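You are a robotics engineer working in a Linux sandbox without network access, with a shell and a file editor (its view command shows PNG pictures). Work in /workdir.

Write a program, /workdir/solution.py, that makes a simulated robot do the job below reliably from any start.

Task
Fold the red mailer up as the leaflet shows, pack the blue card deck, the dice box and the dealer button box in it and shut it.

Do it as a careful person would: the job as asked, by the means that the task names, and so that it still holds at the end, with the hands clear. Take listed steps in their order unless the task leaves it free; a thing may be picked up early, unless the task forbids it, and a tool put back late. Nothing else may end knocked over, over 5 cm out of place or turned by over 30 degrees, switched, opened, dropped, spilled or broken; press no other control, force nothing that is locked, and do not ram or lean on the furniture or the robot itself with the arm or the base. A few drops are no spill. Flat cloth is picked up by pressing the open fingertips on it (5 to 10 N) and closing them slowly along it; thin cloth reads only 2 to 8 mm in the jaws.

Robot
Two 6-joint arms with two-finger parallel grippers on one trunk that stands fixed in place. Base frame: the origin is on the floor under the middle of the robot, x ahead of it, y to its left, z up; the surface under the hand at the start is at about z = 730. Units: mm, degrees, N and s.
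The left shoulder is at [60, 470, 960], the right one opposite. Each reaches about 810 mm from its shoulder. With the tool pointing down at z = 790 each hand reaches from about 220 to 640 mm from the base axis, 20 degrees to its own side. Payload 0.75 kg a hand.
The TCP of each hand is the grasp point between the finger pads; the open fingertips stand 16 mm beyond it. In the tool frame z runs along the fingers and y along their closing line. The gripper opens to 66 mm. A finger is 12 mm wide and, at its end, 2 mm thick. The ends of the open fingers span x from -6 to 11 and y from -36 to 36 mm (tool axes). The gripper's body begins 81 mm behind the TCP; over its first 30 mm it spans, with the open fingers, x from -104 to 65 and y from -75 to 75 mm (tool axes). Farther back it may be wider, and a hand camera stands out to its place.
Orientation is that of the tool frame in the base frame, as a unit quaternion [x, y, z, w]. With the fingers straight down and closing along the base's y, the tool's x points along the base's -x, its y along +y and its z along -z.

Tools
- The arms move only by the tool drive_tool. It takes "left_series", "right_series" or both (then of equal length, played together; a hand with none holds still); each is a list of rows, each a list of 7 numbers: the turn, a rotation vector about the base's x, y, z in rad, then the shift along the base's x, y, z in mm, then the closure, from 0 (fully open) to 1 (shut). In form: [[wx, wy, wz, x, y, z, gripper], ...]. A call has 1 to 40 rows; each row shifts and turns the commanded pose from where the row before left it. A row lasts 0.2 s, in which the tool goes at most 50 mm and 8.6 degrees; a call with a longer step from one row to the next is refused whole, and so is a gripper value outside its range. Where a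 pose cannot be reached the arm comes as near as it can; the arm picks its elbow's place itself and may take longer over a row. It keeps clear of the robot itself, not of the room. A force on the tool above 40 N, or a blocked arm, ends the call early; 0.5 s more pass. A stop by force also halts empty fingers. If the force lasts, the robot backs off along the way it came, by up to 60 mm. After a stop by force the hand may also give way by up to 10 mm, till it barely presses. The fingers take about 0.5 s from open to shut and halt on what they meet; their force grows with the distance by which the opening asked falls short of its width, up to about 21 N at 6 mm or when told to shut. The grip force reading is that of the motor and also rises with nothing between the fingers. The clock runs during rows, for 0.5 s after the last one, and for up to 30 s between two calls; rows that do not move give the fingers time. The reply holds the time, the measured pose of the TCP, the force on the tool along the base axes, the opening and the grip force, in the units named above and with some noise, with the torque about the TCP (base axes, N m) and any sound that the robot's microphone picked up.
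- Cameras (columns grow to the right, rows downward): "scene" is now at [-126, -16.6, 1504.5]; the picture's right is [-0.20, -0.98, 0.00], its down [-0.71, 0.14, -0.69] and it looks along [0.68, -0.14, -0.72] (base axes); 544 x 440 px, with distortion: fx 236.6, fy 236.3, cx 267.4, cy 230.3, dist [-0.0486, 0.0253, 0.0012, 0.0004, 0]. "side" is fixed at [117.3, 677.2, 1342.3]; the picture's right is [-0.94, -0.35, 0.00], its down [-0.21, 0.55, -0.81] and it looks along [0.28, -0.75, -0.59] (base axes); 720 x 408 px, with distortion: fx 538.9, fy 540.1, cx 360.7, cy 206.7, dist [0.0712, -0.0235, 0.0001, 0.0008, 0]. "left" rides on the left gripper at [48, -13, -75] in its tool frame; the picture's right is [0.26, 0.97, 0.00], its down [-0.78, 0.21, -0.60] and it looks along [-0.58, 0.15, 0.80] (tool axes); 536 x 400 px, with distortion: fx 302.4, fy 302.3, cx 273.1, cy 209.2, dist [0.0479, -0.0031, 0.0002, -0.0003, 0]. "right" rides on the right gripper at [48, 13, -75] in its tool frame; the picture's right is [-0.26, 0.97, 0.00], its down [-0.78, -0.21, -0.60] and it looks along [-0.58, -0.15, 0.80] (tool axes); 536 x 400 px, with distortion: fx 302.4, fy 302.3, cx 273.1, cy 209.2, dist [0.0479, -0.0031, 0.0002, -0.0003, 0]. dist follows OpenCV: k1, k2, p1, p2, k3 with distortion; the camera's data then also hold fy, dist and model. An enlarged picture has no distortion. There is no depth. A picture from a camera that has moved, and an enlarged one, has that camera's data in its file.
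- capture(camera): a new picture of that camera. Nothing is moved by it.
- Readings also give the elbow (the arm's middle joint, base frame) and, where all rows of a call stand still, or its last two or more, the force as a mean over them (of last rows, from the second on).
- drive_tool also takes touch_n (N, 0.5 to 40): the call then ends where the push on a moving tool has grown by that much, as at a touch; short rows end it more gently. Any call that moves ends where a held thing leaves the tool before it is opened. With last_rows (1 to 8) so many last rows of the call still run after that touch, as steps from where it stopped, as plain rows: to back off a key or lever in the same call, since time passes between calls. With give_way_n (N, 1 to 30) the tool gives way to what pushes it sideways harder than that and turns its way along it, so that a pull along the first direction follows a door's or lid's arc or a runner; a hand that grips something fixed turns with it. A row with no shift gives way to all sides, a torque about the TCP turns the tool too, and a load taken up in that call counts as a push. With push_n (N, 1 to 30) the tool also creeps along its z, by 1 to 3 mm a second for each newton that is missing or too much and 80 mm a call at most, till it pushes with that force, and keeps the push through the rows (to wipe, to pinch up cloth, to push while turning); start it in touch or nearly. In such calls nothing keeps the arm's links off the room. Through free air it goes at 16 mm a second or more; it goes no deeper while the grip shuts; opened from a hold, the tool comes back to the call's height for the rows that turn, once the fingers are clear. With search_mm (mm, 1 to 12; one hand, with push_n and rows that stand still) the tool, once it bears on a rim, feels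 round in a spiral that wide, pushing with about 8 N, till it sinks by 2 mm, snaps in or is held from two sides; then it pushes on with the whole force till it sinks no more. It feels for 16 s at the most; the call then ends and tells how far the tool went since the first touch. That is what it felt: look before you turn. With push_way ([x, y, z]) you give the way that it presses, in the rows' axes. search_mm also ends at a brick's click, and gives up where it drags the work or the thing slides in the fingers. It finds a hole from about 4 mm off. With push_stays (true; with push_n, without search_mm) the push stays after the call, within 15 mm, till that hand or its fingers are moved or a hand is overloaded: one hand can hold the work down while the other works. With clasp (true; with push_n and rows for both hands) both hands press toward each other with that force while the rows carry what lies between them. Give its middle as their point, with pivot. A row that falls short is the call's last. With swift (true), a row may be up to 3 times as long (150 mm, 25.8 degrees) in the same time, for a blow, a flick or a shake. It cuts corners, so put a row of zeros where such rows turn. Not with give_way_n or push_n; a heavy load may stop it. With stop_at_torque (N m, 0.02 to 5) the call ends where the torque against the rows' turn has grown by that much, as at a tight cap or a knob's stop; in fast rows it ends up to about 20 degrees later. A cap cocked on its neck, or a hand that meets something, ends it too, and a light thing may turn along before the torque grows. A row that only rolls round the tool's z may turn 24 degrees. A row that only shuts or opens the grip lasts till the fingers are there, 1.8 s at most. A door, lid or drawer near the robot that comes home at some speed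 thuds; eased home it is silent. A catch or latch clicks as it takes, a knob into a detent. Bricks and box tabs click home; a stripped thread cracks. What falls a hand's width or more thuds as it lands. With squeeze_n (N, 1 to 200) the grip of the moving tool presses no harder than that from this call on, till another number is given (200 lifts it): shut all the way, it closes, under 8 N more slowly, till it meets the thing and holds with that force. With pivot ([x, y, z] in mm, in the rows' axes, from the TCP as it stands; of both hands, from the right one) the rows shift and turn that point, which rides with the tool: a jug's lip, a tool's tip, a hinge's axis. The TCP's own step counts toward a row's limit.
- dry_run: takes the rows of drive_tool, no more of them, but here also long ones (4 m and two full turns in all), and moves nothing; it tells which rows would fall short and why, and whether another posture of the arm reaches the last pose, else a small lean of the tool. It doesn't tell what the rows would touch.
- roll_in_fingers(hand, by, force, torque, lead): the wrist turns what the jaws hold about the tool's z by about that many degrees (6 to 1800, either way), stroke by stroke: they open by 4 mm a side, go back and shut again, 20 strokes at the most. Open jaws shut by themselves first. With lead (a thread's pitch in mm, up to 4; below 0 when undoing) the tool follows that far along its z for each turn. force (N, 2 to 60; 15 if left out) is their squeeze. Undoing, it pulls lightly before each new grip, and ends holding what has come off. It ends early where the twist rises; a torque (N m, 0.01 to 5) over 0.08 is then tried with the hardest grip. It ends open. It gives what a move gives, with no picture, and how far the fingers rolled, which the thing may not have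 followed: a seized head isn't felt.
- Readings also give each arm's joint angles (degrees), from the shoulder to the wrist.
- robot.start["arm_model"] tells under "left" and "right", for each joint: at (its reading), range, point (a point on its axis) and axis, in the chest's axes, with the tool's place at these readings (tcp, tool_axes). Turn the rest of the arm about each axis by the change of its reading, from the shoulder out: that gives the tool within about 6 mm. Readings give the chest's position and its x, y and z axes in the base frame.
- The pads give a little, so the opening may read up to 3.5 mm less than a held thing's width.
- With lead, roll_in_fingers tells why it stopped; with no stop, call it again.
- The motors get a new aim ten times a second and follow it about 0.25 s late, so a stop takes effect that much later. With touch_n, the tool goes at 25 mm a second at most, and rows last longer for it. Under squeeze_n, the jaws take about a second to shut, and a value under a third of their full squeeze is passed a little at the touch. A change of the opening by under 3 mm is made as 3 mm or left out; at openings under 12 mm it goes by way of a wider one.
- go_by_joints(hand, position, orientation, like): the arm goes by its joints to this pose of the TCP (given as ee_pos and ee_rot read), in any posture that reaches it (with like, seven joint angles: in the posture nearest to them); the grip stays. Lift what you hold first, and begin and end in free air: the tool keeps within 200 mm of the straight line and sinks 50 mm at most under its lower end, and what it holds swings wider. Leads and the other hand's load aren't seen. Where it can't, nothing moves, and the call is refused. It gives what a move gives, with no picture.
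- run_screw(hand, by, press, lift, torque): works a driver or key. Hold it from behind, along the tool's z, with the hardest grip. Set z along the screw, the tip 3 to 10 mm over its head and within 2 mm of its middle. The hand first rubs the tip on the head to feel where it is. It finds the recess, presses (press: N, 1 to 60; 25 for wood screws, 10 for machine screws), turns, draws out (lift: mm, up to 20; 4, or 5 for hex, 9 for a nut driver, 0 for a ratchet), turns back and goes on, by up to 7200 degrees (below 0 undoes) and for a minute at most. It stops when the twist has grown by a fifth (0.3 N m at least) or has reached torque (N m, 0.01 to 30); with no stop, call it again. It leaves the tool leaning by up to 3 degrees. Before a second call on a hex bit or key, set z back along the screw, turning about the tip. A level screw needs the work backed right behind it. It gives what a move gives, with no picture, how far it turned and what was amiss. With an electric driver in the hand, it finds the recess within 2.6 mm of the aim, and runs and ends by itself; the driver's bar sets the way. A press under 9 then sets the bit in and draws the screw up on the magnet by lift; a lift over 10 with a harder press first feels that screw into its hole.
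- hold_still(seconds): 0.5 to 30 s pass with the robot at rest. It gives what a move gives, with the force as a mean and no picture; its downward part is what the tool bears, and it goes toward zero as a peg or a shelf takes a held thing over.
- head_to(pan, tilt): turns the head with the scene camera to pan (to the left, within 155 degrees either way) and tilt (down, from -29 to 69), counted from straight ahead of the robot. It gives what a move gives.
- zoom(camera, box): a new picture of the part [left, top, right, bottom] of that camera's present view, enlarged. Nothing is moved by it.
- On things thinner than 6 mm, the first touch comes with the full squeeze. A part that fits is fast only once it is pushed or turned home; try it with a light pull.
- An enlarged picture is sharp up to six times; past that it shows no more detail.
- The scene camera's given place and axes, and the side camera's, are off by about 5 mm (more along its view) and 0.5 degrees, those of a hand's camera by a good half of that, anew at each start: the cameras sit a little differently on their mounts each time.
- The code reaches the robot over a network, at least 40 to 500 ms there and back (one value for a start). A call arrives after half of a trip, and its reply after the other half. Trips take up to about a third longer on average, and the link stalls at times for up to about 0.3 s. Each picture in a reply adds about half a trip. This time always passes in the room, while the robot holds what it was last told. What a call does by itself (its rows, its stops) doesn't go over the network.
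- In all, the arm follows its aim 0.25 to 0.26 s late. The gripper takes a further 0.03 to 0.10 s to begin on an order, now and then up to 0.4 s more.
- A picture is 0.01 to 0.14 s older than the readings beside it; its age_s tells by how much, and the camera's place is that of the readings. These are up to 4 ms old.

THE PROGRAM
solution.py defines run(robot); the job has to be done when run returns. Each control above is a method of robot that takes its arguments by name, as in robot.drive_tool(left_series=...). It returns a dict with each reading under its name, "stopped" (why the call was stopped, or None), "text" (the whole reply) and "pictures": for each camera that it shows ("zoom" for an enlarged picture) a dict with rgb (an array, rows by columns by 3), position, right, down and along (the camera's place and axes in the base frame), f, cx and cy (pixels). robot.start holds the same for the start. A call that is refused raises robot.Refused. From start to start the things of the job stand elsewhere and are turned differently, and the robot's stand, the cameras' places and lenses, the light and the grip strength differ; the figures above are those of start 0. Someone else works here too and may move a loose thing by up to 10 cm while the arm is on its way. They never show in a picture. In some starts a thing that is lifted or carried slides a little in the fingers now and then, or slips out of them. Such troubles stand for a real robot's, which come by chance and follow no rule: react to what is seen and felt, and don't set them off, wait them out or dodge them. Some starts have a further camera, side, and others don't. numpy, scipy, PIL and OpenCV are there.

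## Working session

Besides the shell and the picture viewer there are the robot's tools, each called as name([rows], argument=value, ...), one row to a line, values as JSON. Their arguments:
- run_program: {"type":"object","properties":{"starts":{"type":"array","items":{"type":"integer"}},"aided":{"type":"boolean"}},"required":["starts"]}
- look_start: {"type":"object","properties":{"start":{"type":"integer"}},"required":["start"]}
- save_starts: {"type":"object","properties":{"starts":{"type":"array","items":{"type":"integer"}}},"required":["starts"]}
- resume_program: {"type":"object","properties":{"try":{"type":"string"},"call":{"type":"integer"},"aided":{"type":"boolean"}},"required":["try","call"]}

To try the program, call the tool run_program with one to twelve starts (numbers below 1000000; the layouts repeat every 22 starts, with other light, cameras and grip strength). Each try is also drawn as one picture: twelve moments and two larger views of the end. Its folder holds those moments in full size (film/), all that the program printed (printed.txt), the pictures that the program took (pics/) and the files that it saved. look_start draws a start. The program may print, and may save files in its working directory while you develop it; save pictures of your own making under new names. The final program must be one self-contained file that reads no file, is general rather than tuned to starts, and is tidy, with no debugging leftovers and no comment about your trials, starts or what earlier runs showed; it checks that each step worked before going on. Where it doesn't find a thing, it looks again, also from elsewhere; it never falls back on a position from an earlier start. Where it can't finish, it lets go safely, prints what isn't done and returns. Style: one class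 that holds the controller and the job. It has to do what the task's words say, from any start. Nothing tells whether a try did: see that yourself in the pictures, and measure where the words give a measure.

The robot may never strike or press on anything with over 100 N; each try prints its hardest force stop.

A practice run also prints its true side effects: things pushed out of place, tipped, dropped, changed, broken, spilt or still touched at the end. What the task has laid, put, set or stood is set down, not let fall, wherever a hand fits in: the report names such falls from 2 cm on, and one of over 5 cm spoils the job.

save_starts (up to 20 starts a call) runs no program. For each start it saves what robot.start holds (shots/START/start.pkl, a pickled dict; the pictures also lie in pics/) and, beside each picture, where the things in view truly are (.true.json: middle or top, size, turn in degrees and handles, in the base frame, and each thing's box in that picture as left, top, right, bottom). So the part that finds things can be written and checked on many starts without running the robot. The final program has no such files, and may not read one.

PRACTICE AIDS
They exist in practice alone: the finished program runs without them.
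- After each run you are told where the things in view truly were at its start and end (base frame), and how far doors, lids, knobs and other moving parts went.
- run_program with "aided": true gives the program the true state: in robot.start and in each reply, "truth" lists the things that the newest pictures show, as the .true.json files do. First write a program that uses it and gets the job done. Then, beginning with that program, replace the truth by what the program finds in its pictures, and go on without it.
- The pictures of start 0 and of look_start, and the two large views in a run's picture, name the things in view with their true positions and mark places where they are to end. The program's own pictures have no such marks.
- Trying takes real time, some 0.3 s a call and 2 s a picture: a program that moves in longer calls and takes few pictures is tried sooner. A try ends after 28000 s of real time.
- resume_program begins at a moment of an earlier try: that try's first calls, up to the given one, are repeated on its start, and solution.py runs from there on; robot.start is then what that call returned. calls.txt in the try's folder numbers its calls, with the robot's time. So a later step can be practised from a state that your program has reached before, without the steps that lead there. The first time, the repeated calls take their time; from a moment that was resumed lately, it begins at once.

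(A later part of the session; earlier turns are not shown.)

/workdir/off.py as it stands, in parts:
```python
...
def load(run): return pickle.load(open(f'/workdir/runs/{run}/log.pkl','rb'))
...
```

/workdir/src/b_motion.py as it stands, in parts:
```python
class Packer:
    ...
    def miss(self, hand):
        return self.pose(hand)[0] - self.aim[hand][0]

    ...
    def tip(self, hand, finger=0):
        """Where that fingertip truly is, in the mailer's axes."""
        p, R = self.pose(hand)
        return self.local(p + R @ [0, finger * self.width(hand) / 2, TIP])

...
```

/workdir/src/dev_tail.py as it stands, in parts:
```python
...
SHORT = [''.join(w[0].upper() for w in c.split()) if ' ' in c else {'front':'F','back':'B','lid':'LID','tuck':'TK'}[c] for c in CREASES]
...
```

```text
truly, parts that move: red mailer right lid wing turns from 90 (shut) to 0 (open) degrees: 0 at the start, 0 to 0.3 on the way, 0.2 at the end; red mailer right back ear turns from 90 (shut) to 0 (open) degrees: 0 at the start, -15.5 to 157.5 on the way, 89.5 at the end; red mailer front wall turns from 90 (shut) to 0 (open) degrees: 0 at the start, 0 to 157 on the way, 89.6 at the end; red mailer right front ear turns from 90 (shut) to 0 (open) degrees: -0 at the start, -64.2 to 164.3 on the way, 89.5 at the end; red mailer right outer wall turns from 90 (shut) to 0 (open) degrees: -0 at the start, -0 to 90.3 on the way, 89.6 at the end; red mailer right inner wall turns from 90 (shut) to 0 (open) degrees: 0 at the start, -0.3 to 110.2 on the way, 89.2 at the end; red mailer right wall top turns from 90 (shut) to 0 (open) degrees: 0 at the start, -0.7 to 99.3 on the way, 90.1 at the end; red mailer back wall turns from 90 (shut) to 0 (open) degrees: -0 at the start, -0.2 to 142.8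 on the way, 88.6 at the end
FAILED 10 RuntimeError: no attempt worked

start 8: the program ran to its end; ended at 1215 s after 517 calls; force stops 2, the hardest at 40 N; side effects: none; picture: runs/058_start8/film.png
truly, at the start (base frame, mm): red mailer middle [313.0, 26.0, 731.0], turned -75.0 degrees; blue card deck middle [434.0, 261.0, 739.0], turned 104.0 degrees; red mailer inside top [317.0, 27.0, 733.0], turned -75.0 degrees; dice box middle [487.0, -166.0, 739.0], turned 102.0 degrees; dealer button box middle [425.0, -296.0, 738.0], turned -20.0 degrees; red mailer left back ear middle [371.0, 167.0, 731.0], turned to 0.0 degrees (shut 90.0, open 0.0); red mailer left lid wing middle [464.0, 182.0, 731.0], turned to 0.0 degrees (shut 90.0, open 0.0); red mailer left outer wall middle [280.0, 155.0, 731.0], turned to -0.0 degrees (shut 90.0, open 0.0); red mailer left wall top middle [270.0, 191.0, 731.0], turned to 0.0 degrees (shut 90.0, open 0.0); red mailer left inner wall middle [261.0, 226.0, 731.0], turned to 0.0 degrees (shut 90.0, open 0.0); red mailer back wall middle [404.0, 50.0, 731.0], turned to -0.0 degrees (shut 90.0, open 0.0); red mailer lid middle [492.0, 73.0, 731.0], turned to -0.0 degrees (shut 90.0, open 0.0); red mailer right inner wall middle [366.0, -173.0, 731.0], turned to 0.0 degrees (shut 90.0, open 0.0); red mailer right wall top middle [357.0, -138.0, 731.0], turned to 0.0 degrees (shut 90.0, open 0.0); red mailer left front ear middle [194.0, 121.0, 731.0], turned to -0.0 degrees (shut 90.0, open 0.0); red mailer right outer wall middle [347.0, -102.0, 731.0], turned to -0.0 degrees (shut 90.0, open 0.0)
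truly, at the end (base frame, mm): red mailer middle [386.0, -6.0, 731.0], turned -94.0 degrees; blue card deck middle [385.0, 19.0, 742.0], turned 86.0 degrees; red mailer inside top [390.0, -7.0, 733.0], turned -94.0 degrees; dice box middle [382.0, -44.0, 742.0], turned 176.0 degrees; dealer button box middle [385.0, 23.0, 759.0], turned -4.0 degrees; red mailer right wall top middle [379.0, -101.0, 800.0], turned to 83.1 degrees (shut 90.0, open 0.0); red mailer left wall top middle [393.0, 89.0, 800.0], turned to 80.5 degrees (shut 90.0, open 0.0); red mailer left front ear middle [360.0, 91.0, 765.0], turned to 89.5 degrees (shut 90.0, open 0.0); red mailer right front ear middle [346.0, -99.0, 765.0], turned to 89.5 degrees (shut 90.0, open 0.0); red mailer right outer wall middle [379.0, -105.0, 766.0], turned to 89.6 degrees (shut 90.0, open 0.0); red mailer left outer wall middle [393.0, 92.0, 766.0], turned to 89.7 degrees (shut 90.0, open 0.0); red mailer right inner wall middle [379.0, -97.0, 767.0], turned to 96.2 degrees (shut 90.0, open 0.0); red mailer left inner wall middle [393.0, 85.0, 767.0], turned to 98.8 degrees (shut 90.0, open 0.0); red mailer left lid wing middle [393.0, 80.0, 772.0], turned to 91.7 degrees (shut 90.0, open 0.0); red mailer right back ear middle [411.0, -104.0, 764.0], turned to 89.5 degrees (shut 90.0, open 0.0); red mailer right lid wing middle [381.0, -87.0, 773.0], turned to 103.2 degrees (shut 90.0, open 0.0)
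truly, parts that move: red mailer left back ear turns from 90 (shut) to 0 (open) degrees: 0 at the start, -22.4 to 160.5 on the way, 89.5 at the end; red mailer left lid wing turns from 90 (shut) to 0 (open) degrees: 0 at the start, 0 to 172 on the way, 91.7 at the end; red mailer left outer wall turns from 90 (shut) to 0 (open) degrees: -0 at the start, -0.2 to 90.4 on the way, 89.7 at the end; red mailer left wall top turns from 90 (shut) to 0 (open) degrees: 0 at the start, -0.1 to 99.9 on the way, 80.5 at the end; red mailer left inner wall turns from 90 (shut) to 0 (open) degrees: 0 at the start, -0.1 to 110.5 on the way, 98.8 at the end; red mailer back wall turns from 90 (shut) to 0 (open) degrees: -0 at the start, -0.1 to 145.5 on the way, 91.1 at the end; red mailer lid turns from 90 (shut) to 0 (open) degrees: -0 at the start, -33 to 91.2 on the way, 91.2 at the end; red mailer right inner wall turns from 90 (shut) to 0 (open) degrees: 0 at the start, -0.3 to 110.5 on the way, 96.2 at the end

start 9: the program ran to its end; ended at 1401 s after 568 calls; force stops 0; side effects: none; picture: runs/058_start9/film.png
truly, at the start (base frame, mm): red mailer middle [313.0, -12.0, 731.0], turned -116.0 degrees; blue card deck middle [426.0, 323.0, 739.0], turned 162.0 degrees; red mailer inside top [317.0, -14.0, 733.0], turned -116.0 degrees; dice box middle [346.0, -286.0, 739.0], turned 135.0 degrees; dealer button box middle [517.0, -264.0, 738.0], turned -175.0 degrees; red mailer left outer wall middle [372.0, 107.0, 731.0], turned to -0.0 degrees (shut 90.0, open 0.0); red mailer left wall top middle [389.0, 140.0, 731.0], turned to 0.0 degrees (shut 90.0, open 0.0); red mailer left front ear middle [285.0, 137.0, 731.0], turned to -0.0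 degrees (shut 90.0, open 0.0); red mailer left inner wall middle [405.0, 173.0, 731.0], turned to 0.0 degrees (shut 90.0, open 0.0); red mailer right back ear middle [342.0, -161.0, 731.0], turned to 0.0 degrees (shut 90.0, open 0.0); red mailer right lid wing middle [429.0, -194.0, 731.0], turned to 0.0 degrees (shut 90.0, open 0.0); red mailer left back ear middle [449.0, 56.0, 731.0], turned to 0.0 degrees (shut 90.0, open 0.0); red mailer front wall middle [230.0, 29.0, 731.0], turned to 0.0 degrees (shut 90.0, open 0.0); red mailer back wall middle [397.0, -53.0, 731.0], turned to -0.0 degrees (shut 90.0, open 0.0); red mailer right outer wall middle [255.0, -131.0, 731.0], turned to -0.0 degrees (shut 90.0, open 0.0); red mailer lid middle [479.0, -94.0, 731.0], turned to -0.0 degrees (shut 90.0, open 0.0)
truly, at the end (base frame, mm): red mailer middle [380.0, -7.0, 731.0], turned -90.0 degrees; blue card deck middle [376.0, 20.0, 742.0], turned 90.0 degrees; red mailer inside top [384.0, -7.0, 733.0], turned -90.0 degrees; dice box middle [383.0, -44.0, 742.0], turned -180.0 degrees; dealer button box middle [380.0, 20.0, 759.0], turned 180.0 degrees; red mailer right wall top middle [380.0, -102.0, 799.0], turned to 91.9 degrees (shut 90.0, open 0.0); red mailer right lid wing middle [420.0, -93.0, 860.0], turned to 92.0 degrees (shut 90.0, open 0.0); red mailer left wall top middle [379.0, 88.0, 799.0], turned to 93.2 degrees (shut 90.0, open 0.0); red mailer right front ear middle [347.0, -102.0, 764.0], turned to 89.5 degrees (shut 90.0, open 0.0); red mailer left lid wing middle [419.0, 79.0, 860.0], turned to 93.8 degrees (shut 90.0, open 0.0); red mailer right outer wall middle [380.0, -105.0, 766.0], turned to 89.6 degrees (shut 90.0, open 0.0); red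 mailer right inner wall middle [380.0, -98.0, 766.0], turned to 87.5 degrees (shut 90.0, open 0.0); red mailer left front ear middle [346.0, 88.0, 764.0], turned to 89.5 degrees (shut 90.0, open 0.0); red mailer left outer wall middle [379.0, 92.0, 766.0], turned to 89.6 degrees (shut 90.0, open 0.0); red mailer right back ear middle [412.0, -102.0, 764.0], turned to 89.5 degrees (shut 90.0, open 0.0); red mailer left inner wall middle [379.0, 84.0, 766.0], turned to 86.2 degrees (shut 90.0, open 0.0)
truly, parts that move: red mailer left outer wall turns from 90 (shut) to 0 (open) degrees: -0 at the start, -0.1 to 90.4 on the way, 89.6 at the end; red mailer left wall top turns from 90 (shut) to 0 (open) degrees: 0 at the start, -0.9 to 99.1 on the way, 93.2 at the end; red mailer left front ear turns from 90 (shut) to 0 (open) degrees: -0 at the start, -61 to 165.6 on the way, 89.5 at the end; red mailer left inner wall turns from 90 (shut) to 0 (open) degrees: 0 at the start, -0.1 to 108.8 on the way, 86.2 at the end; red mailer right back ear turns from 90 (shut) to 0 (open) degrees: 0 at the start, -20.2 to 158.4 on the way, 89.5 at the end; red mailer right lid wing turns from 90 (shut) to 0 (open) degrees: 0 at the start, -1.5 to 172 on the way, 92 at the end; red mailer left back ear turns from 90 (shut) to 0 (open) degrees: 0 at the start, -20.2 to 158.7 on the way, 89.5 at the end; red mailer front wall turns from 90 (shut) to 0 (open) degrees: 0 at the start, 0 to 156 on the way, 89.8 at the end
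FAILED 14 RuntimeError: no attempt worked

start 10: the program ran to its end; ended at 1176 s after 463 calls; force stops 0; side effects: none; picture: runs/058_start10/film.png
truly, at the start (base frame, mm): red mailer middle [291.0, -114.0, 731.0], turned -97.0 degrees; blue card deck middle [513.0, 92.0, 739.0], turned 106.0 degrees; red mailer inside top [295.0, -115.0, 733.0], turned -97.0 degrees; dice box middle [549.0, -316.0, 739.0], turned -57.0 degrees; dealer button box middle [404.0, -350.0, 738.0], turned -47.0 degrees; red mailer left outer wall middle [307.0, 17.0, 731.0], turned to -0.0 degrees (shut 90.0, open 0.0); red mailer left back ear middle [397.0, -5.0, 731.0], turned to 0.0 degrees (shut 90.0, open 0.0); red mailer left wall top middle [312.0, 54.0, 731.0], turned to 0.0 degrees (shut 90.0, open 0.0); red mailer left inner wall middle [317.0, 91.0, 731.0], turned to 0.0 degrees (shut 90.0, open 0.0); red mailer left front ear middle [215.0, 18.0, 731.0], turned to -0.0 degrees (shut 90.0, open 0.0); red mailer back wall middle [383.0, -126.0, 731.0], turned to -0.0 degrees (shut 90.0, open 0.0); red mailer left lid wing middle [488.0, -26.0, 731.0], turned to 0.0 degrees (shut 90.0, open 0.0); red mailer right back ear middle [366.0, -246.0, 731.0], turned to 0.0 degrees (shut 90.0, open 0.0); red mailer right inner wall middle [265.0, -319.0, 731.0], turned to 0.0 degrees (shut 90.0, open 0.0); red mailer right lid wing middle [460.0, -249.0, 731.0], turned to 0.0 degrees (shut 90.0, open 0.0); red mailer right wall top middle [269.0, -283.0, 731.0], turned to 0.0 degrees (shut 90.0, open 0.0)
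truly, at the end (base frame, mm): red mailer middle [389.0, -7.0, 731.0], turned -94.0 degrees; blue card deck middle [385.0, 22.0, 742.0], turned 87.0 degrees; red mailer inside top [393.0, -7.0, 733.0], turned -94.0 degrees; dice box middle [389.0, -44.0, 742.0], turned -3.0 degrees; dealer button box middle [389.0, 20.0, 759.0], turned -94.0 degrees; red mailer right wall top middle [383.0, -102.0, 799.0], turned to 92.1 degrees (shut 90.0, open 0.0); red mailer right front ear middle [350.0, -99.0, 765.0], turned to 89.5 degrees (shut 90.0, open 0.0); red mailer right outer wall middle [383.0, -105.0, 766.0], turned to 89.6 degrees (shut 90.0, open 0.0); red mailer right inner wall middle [383.0, -98.0, 766.0], turned to 87.3 degrees (shut 90.0, open 0.0); red mailer left wall top middle [395.0, 88.0, 799.0], turned to 93.5 degrees (shut 90.0, open 0.0); red mailer right back ear middle [415.0, -104.0, 764.0], turned to 89.5 degrees (shut 90.0, open 0.0); red mailer right lid wing middle [385.0, -88.0, 773.0], turned to 103.2 degrees (shut 90.0, open 0.0); red mailer left front ear middle [362.0, 91.0, 765.0], turned to 89.5 degrees (shut 90.0, open 0.0); red mailer left outer wall middle [395.0, 92.0, 766.0], turned to 89.6 degrees (shut 90.0, open 0.0); red mailer left inner wall middle [395.0, 85.0, 766.0], turned to 85.9 degrees (shut 90.0, open 0.0); red mailer left lid wing middle [396.0, 79.0, 772.0], turned to 92.9 degrees (shut 90.0, open 0.0)
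truly, parts that move: red mailer left outer wall turns from 90 (shut) to 0 (open) degrees: -0 at the start, -0.1 to 90.4 on the way, 89.6 at the end; red mailer left back ear turns from 90 (shut) to 0 (open) degrees: 0 at the start, -20.9 to 153.7 on the way, 89.5 at the end; red mailer left wall top turns from 90 (shut) to 0 (open) degrees: 0 at the start, -0.5 to 99.8 on the way, 93.5 at the end; red mailer left inner wall turns from 90 (shut) to 0 (open) degrees: 0 at the start, -0.1 to 110.7 on the way, 85.9 at the end; red mailer left front ear turns from 90 (shut) to 0 (open) degrees: -0 at the start, -71.8 to 169.3 on the way, 89.5 at the end; red mailer back wall turns from 90 (shut) to 0 (open) degrees: -0 at the start, -0.1 to 145 on the way, 91.1 at the end; red mailer left lid wing turns from 90 (shut) to 0 (open) degrees: 0 at the start, 0 to 172 on the way, 92.9 at the end; red mailer right back ear turns from 90 (shut) to 0 (open) degrees: 0 at the start, -20.9 to 159.3 on the way, 89.5 at the end

start 11: the program ran to its end; ended at 1049 s after 457 calls; force stops 0; side effects: none; picture: runs/058_start11/film.png
truly, at the start (base frame, mm): red mailer middle [279.0, -90.0, 731.0], turned -113.0 degrees; blue card deck middle [434.0, 173.0, 739.0], turned 160.0 degrees; red mailer inside top [282.0, -92.0, 733.0], turned -113.0 degrees; dice box middle [400.0, -391.0, 739.0], turned 131.0 degrees; dealer button box middle [581.0, -332.0, 738.0], turned -90.0 degrees; red mailer right lid wing middle [406.0, -265.0, 731.0], turned to 0.0 degrees (shut 90.0, open 0.0); red mailer right back ear middle [316.0, -238.0, 731.0], turned to 0.0 degrees (shut 90.0, open 0.0); red mailer lid middle [449.0, -162.0, 731.0], turned to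 -0.0 degrees (shut 90.0, open 0.0); red mailer tuck flap middle [530.0, -195.0, 731.0], turned to -0.0 degrees (shut 90.0, open 0.0); red mailer back wall middle [365.0, -126.0, 731.0], turned to -0.0 degrees (shut 90.0, open 0.0); red mailer right wall top middle [213.0, -247.0, 731.0], turned to 0.0 degrees (shut 90.0, open 0.0); red mailer right outer wall middle [227.0, -213.0, 731.0], turned to -0.0 degrees (shut 90.0, open 0.0); red mailer right inner wall middle [199.0, -281.0, 731.0], turned to 0.0 degrees (shut 90.0, open 0.0); red mailer left outer wall middle [330.0, 32.0, 731.0], turned to -0.0 degrees (shut 90.0, open 0.0); red mailer left front ear middle [241.0, 57.0, 731.0], turned to -0.0 degrees (shut 90.0, open 0.0); red mailer left wall top middle [344.0, 66.0, 731.0], turned to 0.0 degrees (shut 90.0, open 0.0)
truly, at the end (base frame, mm): red mailer middle [379.0, 2.0, 731.0], turned -93.0 degrees; blue card deck middle [383.0, 26.0, 742.0], turned 86.0 degrees; red mailer inside top [383.0, 2.0, 733.0], turned -93.0 degrees; dice box middle [380.0, -37.0, 742.0], turned 177.0 degrees; dealer button box middle [382.0, 31.0, 759.0], turned -94.0 degrees; red mailer right wall top middle [373.0, -93.0, 799.0], turned to 91.7 degrees (shut 90.0, open 0.0); red mailer left wall top middle [384.0, 97.0, 799.0], turned to 93.1 degrees (shut 90.0, open 0.0); red mailer right outer wall middle [373.0, -96.0, 766.0], turned to 89.6 degrees (shut 90.0, open 0.0); red mailer right front ear middle [340.0, -91.0, 765.0], turned to 89.5 degrees (shut 90.0, open 0.0); red mailer left front ear middle [351.0, 99.0, 765.0], turned to 89.5 degrees (shut 90.0, open 0.0); red mailer right inner wall middle [374.0, -89.0, 766.0], turned to 87.6 degrees (shut 90.0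, open 0.0); red mailer left outer wall middle [384.0, 100.0, 766.0], turned to 89.6 degrees (shut 90.0, open 0.0); red mailer right back ear middle [405.0, -95.0, 764.0], turned to 89.5 degrees (shut 90.0, open 0.0); red mailer right lid wing middle [375.0, -79.0, 773.0], turned to 103.2 degrees (shut 90.0, open 0.0); red mailer left inner wall middle [384.0, 93.0, 766.0], turned to 86.2 degrees (shut 90.0, open 0.0); red mailer left lid wing middle [384.0, 88.0, 772.0], turned to 92.3 degrees (shut 90.0, open 0.0)
truly, parts that move: red mailer right lid wing turns from 90 (shut) to 0 (open) degrees: 0 at the start, -1.4 to 172 on the way, 103.2 at the end; red mailer right back ear turns from 90 (shut) to 0 (open) degrees: 0 at the start, -17.3 to 160 on the way, 89.5 at the end; red mailer lid turns from 90 (shut) to 0 (open) degrees: -0 at the start, -27 to 91.2 on the way, 91.2 at the end; red mailer tuck flap turns from 90 (shut) to 0 (open) degrees: -0 at the start, -11 to 120.8 on the way, 88.4 at the end; red mailer back wall turns from 90 (shut) to 0 (open) degrees: -0 at the start, -0 to 143.4 on the way, 91.1 at the end; red mailer right wall top turns from 90 (shut) to 0 (open) degrees: 0 at the start, -1.1 to 99 on the way, 91.7 at the end; red mailer right outer wall turns from 90 (shut) to 0 (open) degrees: -0 at the start, -0 to 90.4 on the way, 89.6 at the end; red mailer right inner wall turns from 90 (shut) to 0 (open) degrees: 0 at the start, -0.3 to 110.6 on the way, 87.6 at the end

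start 12: the program ran to its end; ended at 1035 s after 445 calls; force stops 5, the hardest at 41 N; side effects: none; picture: runs/058_start12/film.png
truly, at the start (base frame, mm): red mailer middle [264.0, 23.0, 731.0], turned -108.0 degrees; blue card deck middle [515.0, 314.0, 739.0], turned -142.0 degrees; red mailer inside top [268.0, 21.0, 733.0], turned -108.0 degrees; dice box middle [431.0, -311.0, 739.0], turned 71.0 degrees; dealer button box middle [515.0, -197.0, 738.0], turned -17.0 degrees; red mailer left back ear middle [388.0, 110.0, 731.0], turned to 0.0 degrees (shut 90.0, open 0.0); red mailer right lid wing middle [406.0, -140.0, 731.0], turned to 0.0 degrees (shut 90.0, open 0.0); red mailer left wall top middle [316.0, 184.0, 731.0], turned to 0.0 degrees (shut 90.0, open 0.0); red mailer left outer wall middle [304.0, 149.0, 731.0], turned to -0.0 degrees (shut 90.0, open 0.0); red mailer left inner wall middle [327.0, 219.0, 731.0], turned to 0.0 degrees (shut 90.0, open 0.0); red mailer right back ear middle [315.0, -121.0, 731.0], turned to 0.0 degrees (shut 90.0, open 0.0); red mailer left lid wing middle [474.0, 74.0, 731.0], turned to 0.0 degrees (shut 90.0, open 0.0); red mailer lid middle [440.0, -33.0, 731.0], turned to -0.0 degrees (shut 90.0, open 0.0); red mailer back wall middle [353.0, -6.0, 731.0], turned to -0.0 degrees (shut 90.0, open 0.0); red mailer left front ear middle [214.0, 166.0, 731.0], turned to -0.0 degrees (shut 90.0, open 0.0); red mailer right outer wall middle [224.0, -104.0, 731.0], turned to -0.0 degrees (shut 90.0, open 0.0)
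truly, at the end (base frame, mm): red mailer middle [359.0, 1.0, 731.0], turned -90.0 degrees; blue card deck middle [538.0, 402.0, 739.0], turned -89.0 degrees; red mailer inside top [363.0, 1.0, 733.0], turned -90.0 degrees; dice box middle [543.0, -344.0, 739.0], turned 0.0 degrees; dealer button box middle [543.0, -443.0, 738.0], turned 0.0 degrees; red mailer right inner wall middle [358.0, -167.0, 814.0], turned to 2.3 degrees (shut 90.0, open 0.0); red mailer left inner wall middle [360.0, 208.0, 732.0], turned to -0.1 degrees (shut 90.0, open 0.0); red mailer right wall top middle [358.0, -144.0, 785.0], turned to 1.3 degrees (shut 90.0, open 0.0); red mailer left wall top middle [360.0, 171.0, 732.0], turned to -0.1 degrees (shut 90.0, open 0.0); red mailer right outer wall middle [358.0, -120.0, 757.0], turned to 48.7 degrees (shut 90.0, open 0.0); red mailer right front ear middle [323.0, -96.0, 766.0], turned to 85.1 degrees (shut 90.0, open 0.0); red mailer right lid wing middle [480.0, -112.0, 840.0], turned to -0.0 degrees (shut 90.0, open 0.0); red mailer left outer wall middle [360.0, 134.0, 732.0], turned to 0.1 degrees (shut 90.0, open 0.0); red mailer left lid wing middle [480.0, 113.0, 840.0], turned to 1.2 degrees (shut 90.0, open 0.0); red mailer left front ear middle [324.0, 99.0, 766.0], turned to 83.4 degrees (shut 90.0, open 0.0); red mailer right back ear middle [408.0, -98.0, 772.0], turned to 80.7 degrees (shut 90.0, open 0.0)
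truly, parts that move: red mailer left back ear turns from 90 (shut) to 0 (open) degrees: 0 at the start, -18.2 to 158 on the way, 80.5 at the end; red mailer right lid wing turns from 90 (shut) to 0 (open) degrees: 0 at the start, 0 to 0.3 on the way, -0 at the end; red mailer left wall top turns from 90 (shut) to 0 (open) degrees: 0 at the start, -0.1 to 0 on the way, -0.1 at the end; red mailer left outer wall turns from 90 (shut) to 0 (open) degrees: -0 at the start, -0 to 0.4 on the way, 0.1 at the end; red mailer left inner wall turns from 90 (shut) to 0 (open) degrees: 0 at the start, -0.1 to 0 on the way, -0.1 at the end; red mailer right back ear turns from 90 (shut) to 0 (open) degrees: 0 at the start, -18.2 to 156.8 on the way, 80.7 at the end; red mailer left lid wing turns from 90 (shut) to 0 (open) degrees: 0 at the start, 0 to 1.3 on the way, 1.2 at the end; red mailer lid turns from 90 (shut) to 0 (open) degrees: -0 at the start, -30 to 12.6 on the way, -8.9 at the end
FAILED 9 RuntimeError: no attempt worked

start 13: the program ran to its end; ended at 1223 s after 517 calls; force stops 0; side effects: none; picture: runs/058_start13/film.png
truly, at the start (base frame, mm): red mailer middle [256.0, 11.0, 731.0], turned -75.0 degrees; blue card deck middle [526.0, 313.0, 739.0], turned 139.0 degrees; red mailer inside top [260.0, 12.0, 733.0], turned -75.0 degrees; dice box middle [535.0, -213.0, 739.0], turned 64.0 degrees; dealer button box middle [489.0, -314.0, 738.0], turned 135.0 degrees; red mailer right inner wall middle [309.0, -189.0, 731.0], turned to 0.0 degrees (shut 90.0, open 0.0); red mailer right wall top middle [299.0, -154.0, 731.0], turned to 0.0 degrees (shut 90.0, open 0.0); red mailer right back ear middle [376.0, -84.0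, 731.0], turned to 0.0 degrees (shut 90.0, open 0.0); red mailer right outer wall middle [290.0, -118.0, 731.0], turned to -0.0 degrees (shut 90.0, open 0.0); red mailer right lid wing middle [463.0, -51.0, 731.0], turned to 0.0 degrees (shut 90.0, open 0.0); red mailer left back ear middle [314.0, 151.0, 731.0], turned to 0.0 degrees (shut 90.0, open 0.0); red mailer left lid wing middle [406.0, 166.0, 731.0], turned to 0.0 degrees (shut 90.0, open 0.0); red mailer back wall middle [346.0, 34.0, 731.0], turned to -0.0 degrees (shut 90.0, open 0.0); red mailer left outer wall middle [223.0, 139.0, 731.0], turned to -0.0 degrees (shut 90.0, open 0.0); red mailer left wall top middle [213.0, 175.0, 731.0], turned to 0.0 degrees (shut 90.0, open 0.0); red mailer lid middle [435.0, 57.0, 731.0], turned to -0.0 degrees (shut 90.0, open 0.0)
truly, at the end (base frame, mm): red mailer middle [387.0, -6.0, 731.0], turned -95.0 degrees; blue card deck middle [390.0, 20.0, 742.0], turned 86.0 degrees; red mailer inside top [391.0, -6.0, 733.0], turned -95.0 degrees; dice box middle [380.0, -42.0, 742.0], turned -4.0 degrees; dealer button box middle [386.0, 23.0, 759.0], turned 175.0 degrees; red mailer right wall top middle [379.0, -101.0, 799.0], turned to 92.1 degrees (shut 90.0, open 0.0); red mailer right outer wall middle [379.0, -104.0, 766.0], turned to 89.6 degrees (shut 90.0, open 0.0); red mailer right front ear middle [346.0, -98.0, 765.0], turned to 89.5 degrees (shut 90.0, open 0.0); red mailer left wall top middle [394.0, 89.0, 799.0], turned to 92.7 degrees (shut 90.0, open 0.0); red mailer right inner wall middle [379.0, -97.0, 766.0], turned to 87.3 degrees (shut 90.0, open 0.0); red mailer left front ear middle [361.0, 91.0, 765.0], turned to 89.5 degrees (shut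 90.0, open 0.0); red mailer right back ear middle [411.0, -103.0, 764.0], turned to 89.5 degrees (shut 90.0, open 0.0); red mailer right lid wing middle [381.0, -87.0, 773.0], turned to 103.2 degrees (shut 90.0, open 0.0); red mailer left outer wall middle [394.0, 92.0, 766.0], turned to 89.6 degrees (shut 90.0, open 0.0); red mailer left inner wall middle [394.0, 85.0, 766.0], turned to 86.7 degrees (shut 90.0, open 0.0); red mailer left lid wing middle [395.0, 80.0, 772.0], turned to 91.9 degrees (shut 90.0, open 0.0)
truly, parts that move: red mailer right inner wall turns from 90 (shut) to 0 (open) degrees: 0 at the start, -0.2 to 111.5 on the way, 87.3 at the end; red mailer right wall top turns from 90 (shut) to 0 (open) degrees: 0 at the start, -1.3 to 99.7 on the way, 92.1 at the end; red mailer right back ear turns from 90 (shut) to 0 (open) degrees: 0 at the start, -19.9 to 158.7 on the way, 89.5 at the end; red mailer right outer wall turns from 90 (shut) to 0 (open) degrees: -0 at the start, -0 to 90.4 on the way, 89.6 at the end; red mailer right lid wing turns from 90 (shut) to 0 (open) degrees: 0 at the start, -1.5 to 172 on the way, 103.2 at the end; red mailer left back ear turns from 90 (shut) to 0 (open) degrees: 0 at the start, -19.9 to 160.2 on the way, 89.5 at the end; red mailer left lid wing turns from 90 (shut) to 0 (open) degrees: 0 at the start, 0 to 172 on the way, 91.9 at the end; red mailer back wall turns from 90 (shut) to 0 (open) degrees: -0 at the start, -0.1 to 144.7 on the way, 91.1 at the end

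start 14: the program ran to its end; ended at 1090 s after 473 calls; force stops 1, the hardest at 40 N; side effects: none; picture: runs/058_start14/film.png
truly, at the start (base frame, mm): red mailer middle [264.0, -138.0, 731.0], turned -75.0 degrees; blue card deck middle [464.0, 213.0, 739.0], turned -22.0 degrees; red mailer inside top [268.0, -137.0, 733.0], turned -75.0 degrees; dice box middle [441.0, -311.0, 739.0], turned 18.0 degrees; dealer button box middle [558.0, -305.0, 738.0], turned 117.0 degrees; red mailer left back ear middle [321.0, 3.0, 731.0], turned to 0.0 degrees (shut 90.0, open 0.0); red mailer right inner wall middle [318.0, -337.0, 731.0], turned to 0.0 degrees (shut 90.0, open 0.0); red mailer right wall top middle [309.0, -302.0, 731.0], turned to 0.0 degrees (shut 90.0, open 0.0); red mailer right back ear middle [384.0, -231.0, 731.0], turned to 0.0 degrees (shut 90.0, open 0.0); red mailer left outer wall middle [230.0, -10.0, 731.0], turned to -0.0 degrees (shut 90.0, open 0.0); red mailer left wall top middle [220.0, 26.0, 731.0], turned to 0.0 degrees (shut 90.0, open 0.0); red mailer right outer wall middle [299.0, -266.0, 731.0], turned to -0.0 degrees (shut 90.0, open 0.0); red mailer left inner wall middle [210.0, 62.0, 731.0], turned to 0.0 degrees (shut 90.0, open 0.0); red mailer right lid wing middle [472.0, -198.0, 731.0], turned to 0.0 degrees (shut 90.0, open 0.0); red mailer left lid wing middle [413.0, 19.0, 731.0], turned to 0.0 degrees (shut 90.0, open 0.0); red mailer back wall middle [354.0, -113.0, 731.0], turned to -0.0 degrees (shut 90.0, open 0.0)
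truly, at the end (base frame, mm): red mailer middle [372.0, 0.0, 731.0], turned -93.0 degrees; blue card deck middle [539.0, 402.0, 739.0], turned -90.0 degrees; red mailer inside top [376.0, 0.0, 733.0], turned -93.0 degrees; dice box middle [544.0, -421.0, 739.0], turned 0.0 degrees; dealer button box middle [543.0, -519.0, 738.0], turned 90.0 degrees; red mailer left wall top middle [379.0, 142.0, 786.0], turned to 57.9 degrees (shut 90.0, open 0.0); red mailer left inner wall middle [378.0, 122.0, 817.0], turned to 18.0 degrees (shut 90.0, open 0.0); red mailer right lid wing middle [436.0, -116.0, 856.0], turned to 0.2 degrees (shut 90.0, open 0.0); red mailer left lid wing middle [448.0, 109.0, 856.0], turned to 0.2 degrees (shut 90.0, open 0.0); red mailer right wall top middle [367.0, -95.0, 800.0], turned to 86.9 degrees (shut 90.0, open 0.0); red mailer left outer wall middle [378.0, 121.0, 757.0], turned to 49.1 degrees (shut 90.0, open 0.0); red mailer right outer wall middle [367.0, -98.0, 766.0], turned to 89.6 degrees (shut 90.0, open 0.0); red mailer right front ear middle [334.0, -93.0, 764.0], turned to 89.5 degrees (shut 90.0, open 0.0); red mailer left front ear middle [344.0, 98.0, 764.0], turned to 86.2 degrees (shut 90.0, open 0.0); red mailer right inner wall middle [367.0, -91.0, 766.0], turned to 92.5 degrees (shut 90.0, open 0.0); red mailer right back ear middle [400.0, -96.0, 764.0], turned to 89.5 degrees (shut 90.0, open 0.0)
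truly, parts that move: red mailer left back ear turns from 90 (shut) to 0 (open) degrees: 0 at the start, -18 to 156.4 on the way, 86.1 at the end; red mailer right inner wall turns from 90 (shut) to 0 (open) degrees: 0 at the start, -0.2 to 110 on the way, 92.5 at the end; red mailer right wall top turns from 90 (shut) to 0 (open) degrees: 0 at the start, -1.1 to 98.7 on the way, 86.9 at the end; red mailer right back ear turns from 90 (shut) to 0 (open) degrees: 0 at the start, -18 to 157.9 on the way, 89.5 at the end; red mailer left outer wall turns from 90 (shut) to 0 (open) degrees: -0 at the start, -0.1 to 90.4 on the way, 49.1 at the end; red mailer left wall top turns from 90 (shut) to 0 (open) degrees: 0 at the start, -1.1 to 99.3 on the way, 57.9 at the end; red mailer right outer wall turns from 90 (shut) to 0 (open) degrees: -0 at the start, -0.1 to 90.4 on the way, 89.6 at the end; red mailer left inner wall turns from 90 (shut) to 0 (open) degrees: 0 at the start, -0.1 to 39.5 on the way, 18 at the end
FAILED 10 RuntimeError: no attempt worked
```

```bash
cd /workdir; python - <<'E'
from off import *
for k in (2,7,14,6,8,9,10,11,13):
    L=[l for l in load(f'058_start{k}') if l[0]=='move']; st={l[2]:l[1] for l in load(f'058_start{k}') if l[0]=='stage'}
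    M=[l for l in L if l[1]>st[10] and l[2] in('bend_knee','move')][:5]
    print(k,st[10],'box',M[0][5][:3],'est',M[0][6][:3])
    for l in M[2:]:
        x=dict(zip(SHORT,l[5][3:])); tip,miss,F,w,q,_=l[7]['left']
        print('   ',l[1],{n:round(x[n]) for n in('LO','LT','LI','F','B','LID','LFE','LBE') if np.isfinite(x[n])},tip.round(),miss.round(),F.round(),round(w),'R',l[7]['right'][0].round())
E
```

```text
2 284 box [361.   3.   1.] est [362.8   1.5   0.3]
    325 {'LO': 90, 'LT': 74, 'LI': 38, 'F': 88, 'LFE': 90, 'LBE': 90} [-12.  76.  53.] [-1. -1.  3.] [-4.  7.  4.] 47 R [ -6. -94.  21.]
    326 {'LO': 85, 'LT': 58, 'LI': 28, 'LFE': 89, 'LBE': 89} [-12.  89.  76.] [-1. -1.  2.] [ 5. -8. -3.] 30 R [ -6. -94.  21.]
    327 {'LO': 90, 'LT': 70, 'LI': 32, 'LFE': 91, 'LBE': 91} [-12.  83.  69.] [0. 0. 0.] [ 3. -6.  2.] 25 R [ -6. -95.  21.]
7 288 box [363.  -5.  -1.] est [365.   -4.5  -0.7]
    325 {'LO': 90, 'LT': 76, 'LI': 32, 'F': 89, 'LFE': 90, 'LBE': 90} [-8. 79. 53.] [3. 2. 3.] [-3.  9.  5.] 47 R [ -9. -93.  22.]
    326 {'LO': 86, 'LT': 59, 'LI': 22, 'LFE': 89, 'LBE': 89} [-11.  89.  77.] [-0. -1.  3.] [ 4. -8. -3.] 30 R [ -9. -93.  22.]
    327 {'LO': 90, 'LT': 76, 'LI': 16, 'LFE': 92, 'LBE': 92} [-11.  84.  70.] [ 0. -4. 23.] [-13.  21.  30.] 26 R [ -8. -94.  22.]
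14 279 box [365.   3.   1.] est [364.3   2.5   1. ]
    302 {'LO': 90, 'LT': 77, 'LI': 33, 'F': 88, 'LFE': 90, 'LBE': 90} [-8. 77. 53.] [ 2. -0.  3.] [-3.  8.  5.] 46 R [ -8. -96.  23.]
    303 {'LO': 84, 'LT': 60, 'LI': 22, 'LFE': 89, 'LBE': 89} [-10.  88.  77.] [ 1. -2.  3.] [ 4. -8. -2.] 30 R [ -8. -96.  23.]
    304 {'LO': 90, 'LT': 73, 'LI': 20, 'LFE': 91, 'LBE': 90} [-10.  83.  70.] [0. 0. 0.] [ 1. -2.  3.] 26 R [ -7. -97.  23.]
6 261 box [367.  -4.  -1.] est [365.   -0.7  -1. ]
    305 {'LO': 90, 'LT': 78, 'LI': 34, 'F': 89, 'LFE': 90, 'LBE': 90} [-11.  76.  52.] [ 0. -1.  2.] [-4.  7.  4.] 47 R [-10. -95.  21.]
    306 {'LO': 87, 'LT': 62, 'LI': 24, 'LFE': 90, 'LBE': 89} [-12.  89.  74.] [-0. -1.  1.] [ 5. -8. -3.] 30 R [-10. -96.  21.]
    307 {'LO': 90, 'LT': 100, 'LI': 37, 'F': 89, 'LFE': 90, 'LBE': 90} [-12.  85.  51.] [-1. -3.  4.] [-4.  9.  8.] 26 R [-10. -96.  21.]
8 254 box [366.   1.  -2.] est [364.9   6.3  -1. ]
    282 {'LO': 90, 'LT': 84, 'LI': 23, 'LFE': 90, 'LBE': 90} [-2. 77. 56.] [9. 1. 6.] [-5.  9.  6.] 47 R [ -9. -97.  21.]
    283 {'LO': 87, 'LT': 62, 'LI': 16, 'LFE': 89, 'LBE': 89} [-3. 89. 79.] [ 8. -1.  5.] [ 5. -8. -4.] 30 R [ -9. -97.  21.]
    284 {'LO': 90, 'LT': 100, 'LI': 31, 'LFE': 90, 'LBE': 90} [-3. 86. 56.] [ 8. -1.  9.] [-6. 12. 10.] 26 R [ -9. -97.  21.]
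9 274 box [367.  -3.   0.] est [364.9  -2.2   0.4]
    298 {'LO': 90, 'LT': 78, 'LI': 32, 'F': 88, 'LFE': 90, 'LBE': 90} [-10.  78.  54.] [1. 1. 4.] [-4.  9.  4.] 49 R [ -8. -94.  24.]
    299 {'LO': 87, 'LT': 60, 'LI': 23, 'LFE': 89, 'LBE': 89} [-11.  90.  76.] [ 0. -0.  3.] [ 5. -9. -2.] 29 R [ -8. -94.  24.]
    300 {'LO': 90, 'LT': 99, 'LI': 42, 'F': 88, 'LFE': 90, 'LBE': 90} [-10.  88.  52.] [ 1. -0.  5.] [-4.  8.  6.] 24 R [ -8. -95.  24.]
10 256 box [362.   1.   0.] est [363.9  -2.   -0.2]
    278 {'LO': 90, 'LT': 76, 'LI': 34, 'F': 88, 'LFE': 90, 'LBE': 90} [-7. 79. 53.] [3. 2. 3.] [-3. 10.  3.] 46 R [ -8. -95.  23.]
    279 {'LO': 87, 'LT': 58, 'LI': 23, 'LFE': 89, 'LBE': 89} [-9. 90. 77.] [ 2. -0.  3.] [ 5. -9. -3.] 30 R [ -8. -95.  23.]
    280 {'LO': 90, 'LT': 100, 'LI': 38, 'F': 88, 'LFE': 90, 'LBE': 90} [-9. 89. 52.] [2. 1. 5.] [-6. 13.  9.] 24 R [ -8. -95.  23.]
11 269 box [358.   8.   2.] est [358.4   3.8   0.3]
    292 {'LO': 90, 'LT': 79, 'LI': 30, 'F': 88, 'LFE': 90, 'LBE': 90} [-10.  76.  54.] [ 1. -1.  4.] [-3.  7.  5.] 49 R [-11. -95.  21.]
    293 {'LO': 86, 'LT': 60, 'LI': 22, 'LFE': 89, 'LBE': 89} [-10.  89.  77.] [ 1. -0.  4.] [ 4. -7. -3.] 30 R [-11. -95.  21.]
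    294 {'LO': 90, 'LT': 100, 'LI': 35, 'LFE': 90, 'LBE': 90} [-10.  86.  54.] [ 1. -2.  7.] [-4.  9.  8.] 25 R [-11. -95.  21.]
13 270 box [374.  -4.   1.] est [368.5  -2.5   1.4]
    296 {'LO': 90, 'LT': 84, 'LI': 25, 'F': 88, 'LFE': 90, 'LBE': 90} [-5. 77. 54.] [ 5. -0.  4.] [-4.  8.  3.] 49 R [-12. -95.  22.]
    297 {'LO': 89, 'LT': 63, 'LI': 18, 'LFE': 89, 'LBE': 90} [-6. 86. 77.] [ 4. -4.  3.] [ 6. -8. -3.] 29 R [-11. -95.  23.]
    299 {'LO': 90, 'LT': 100, 'LI': 46, 'LFE': 90, 'LBE': 90} [-7. 87. 50.] [ 4. -1.  3.] [-3. 10.  8.] 23 R [-11. -95.  23.]
```

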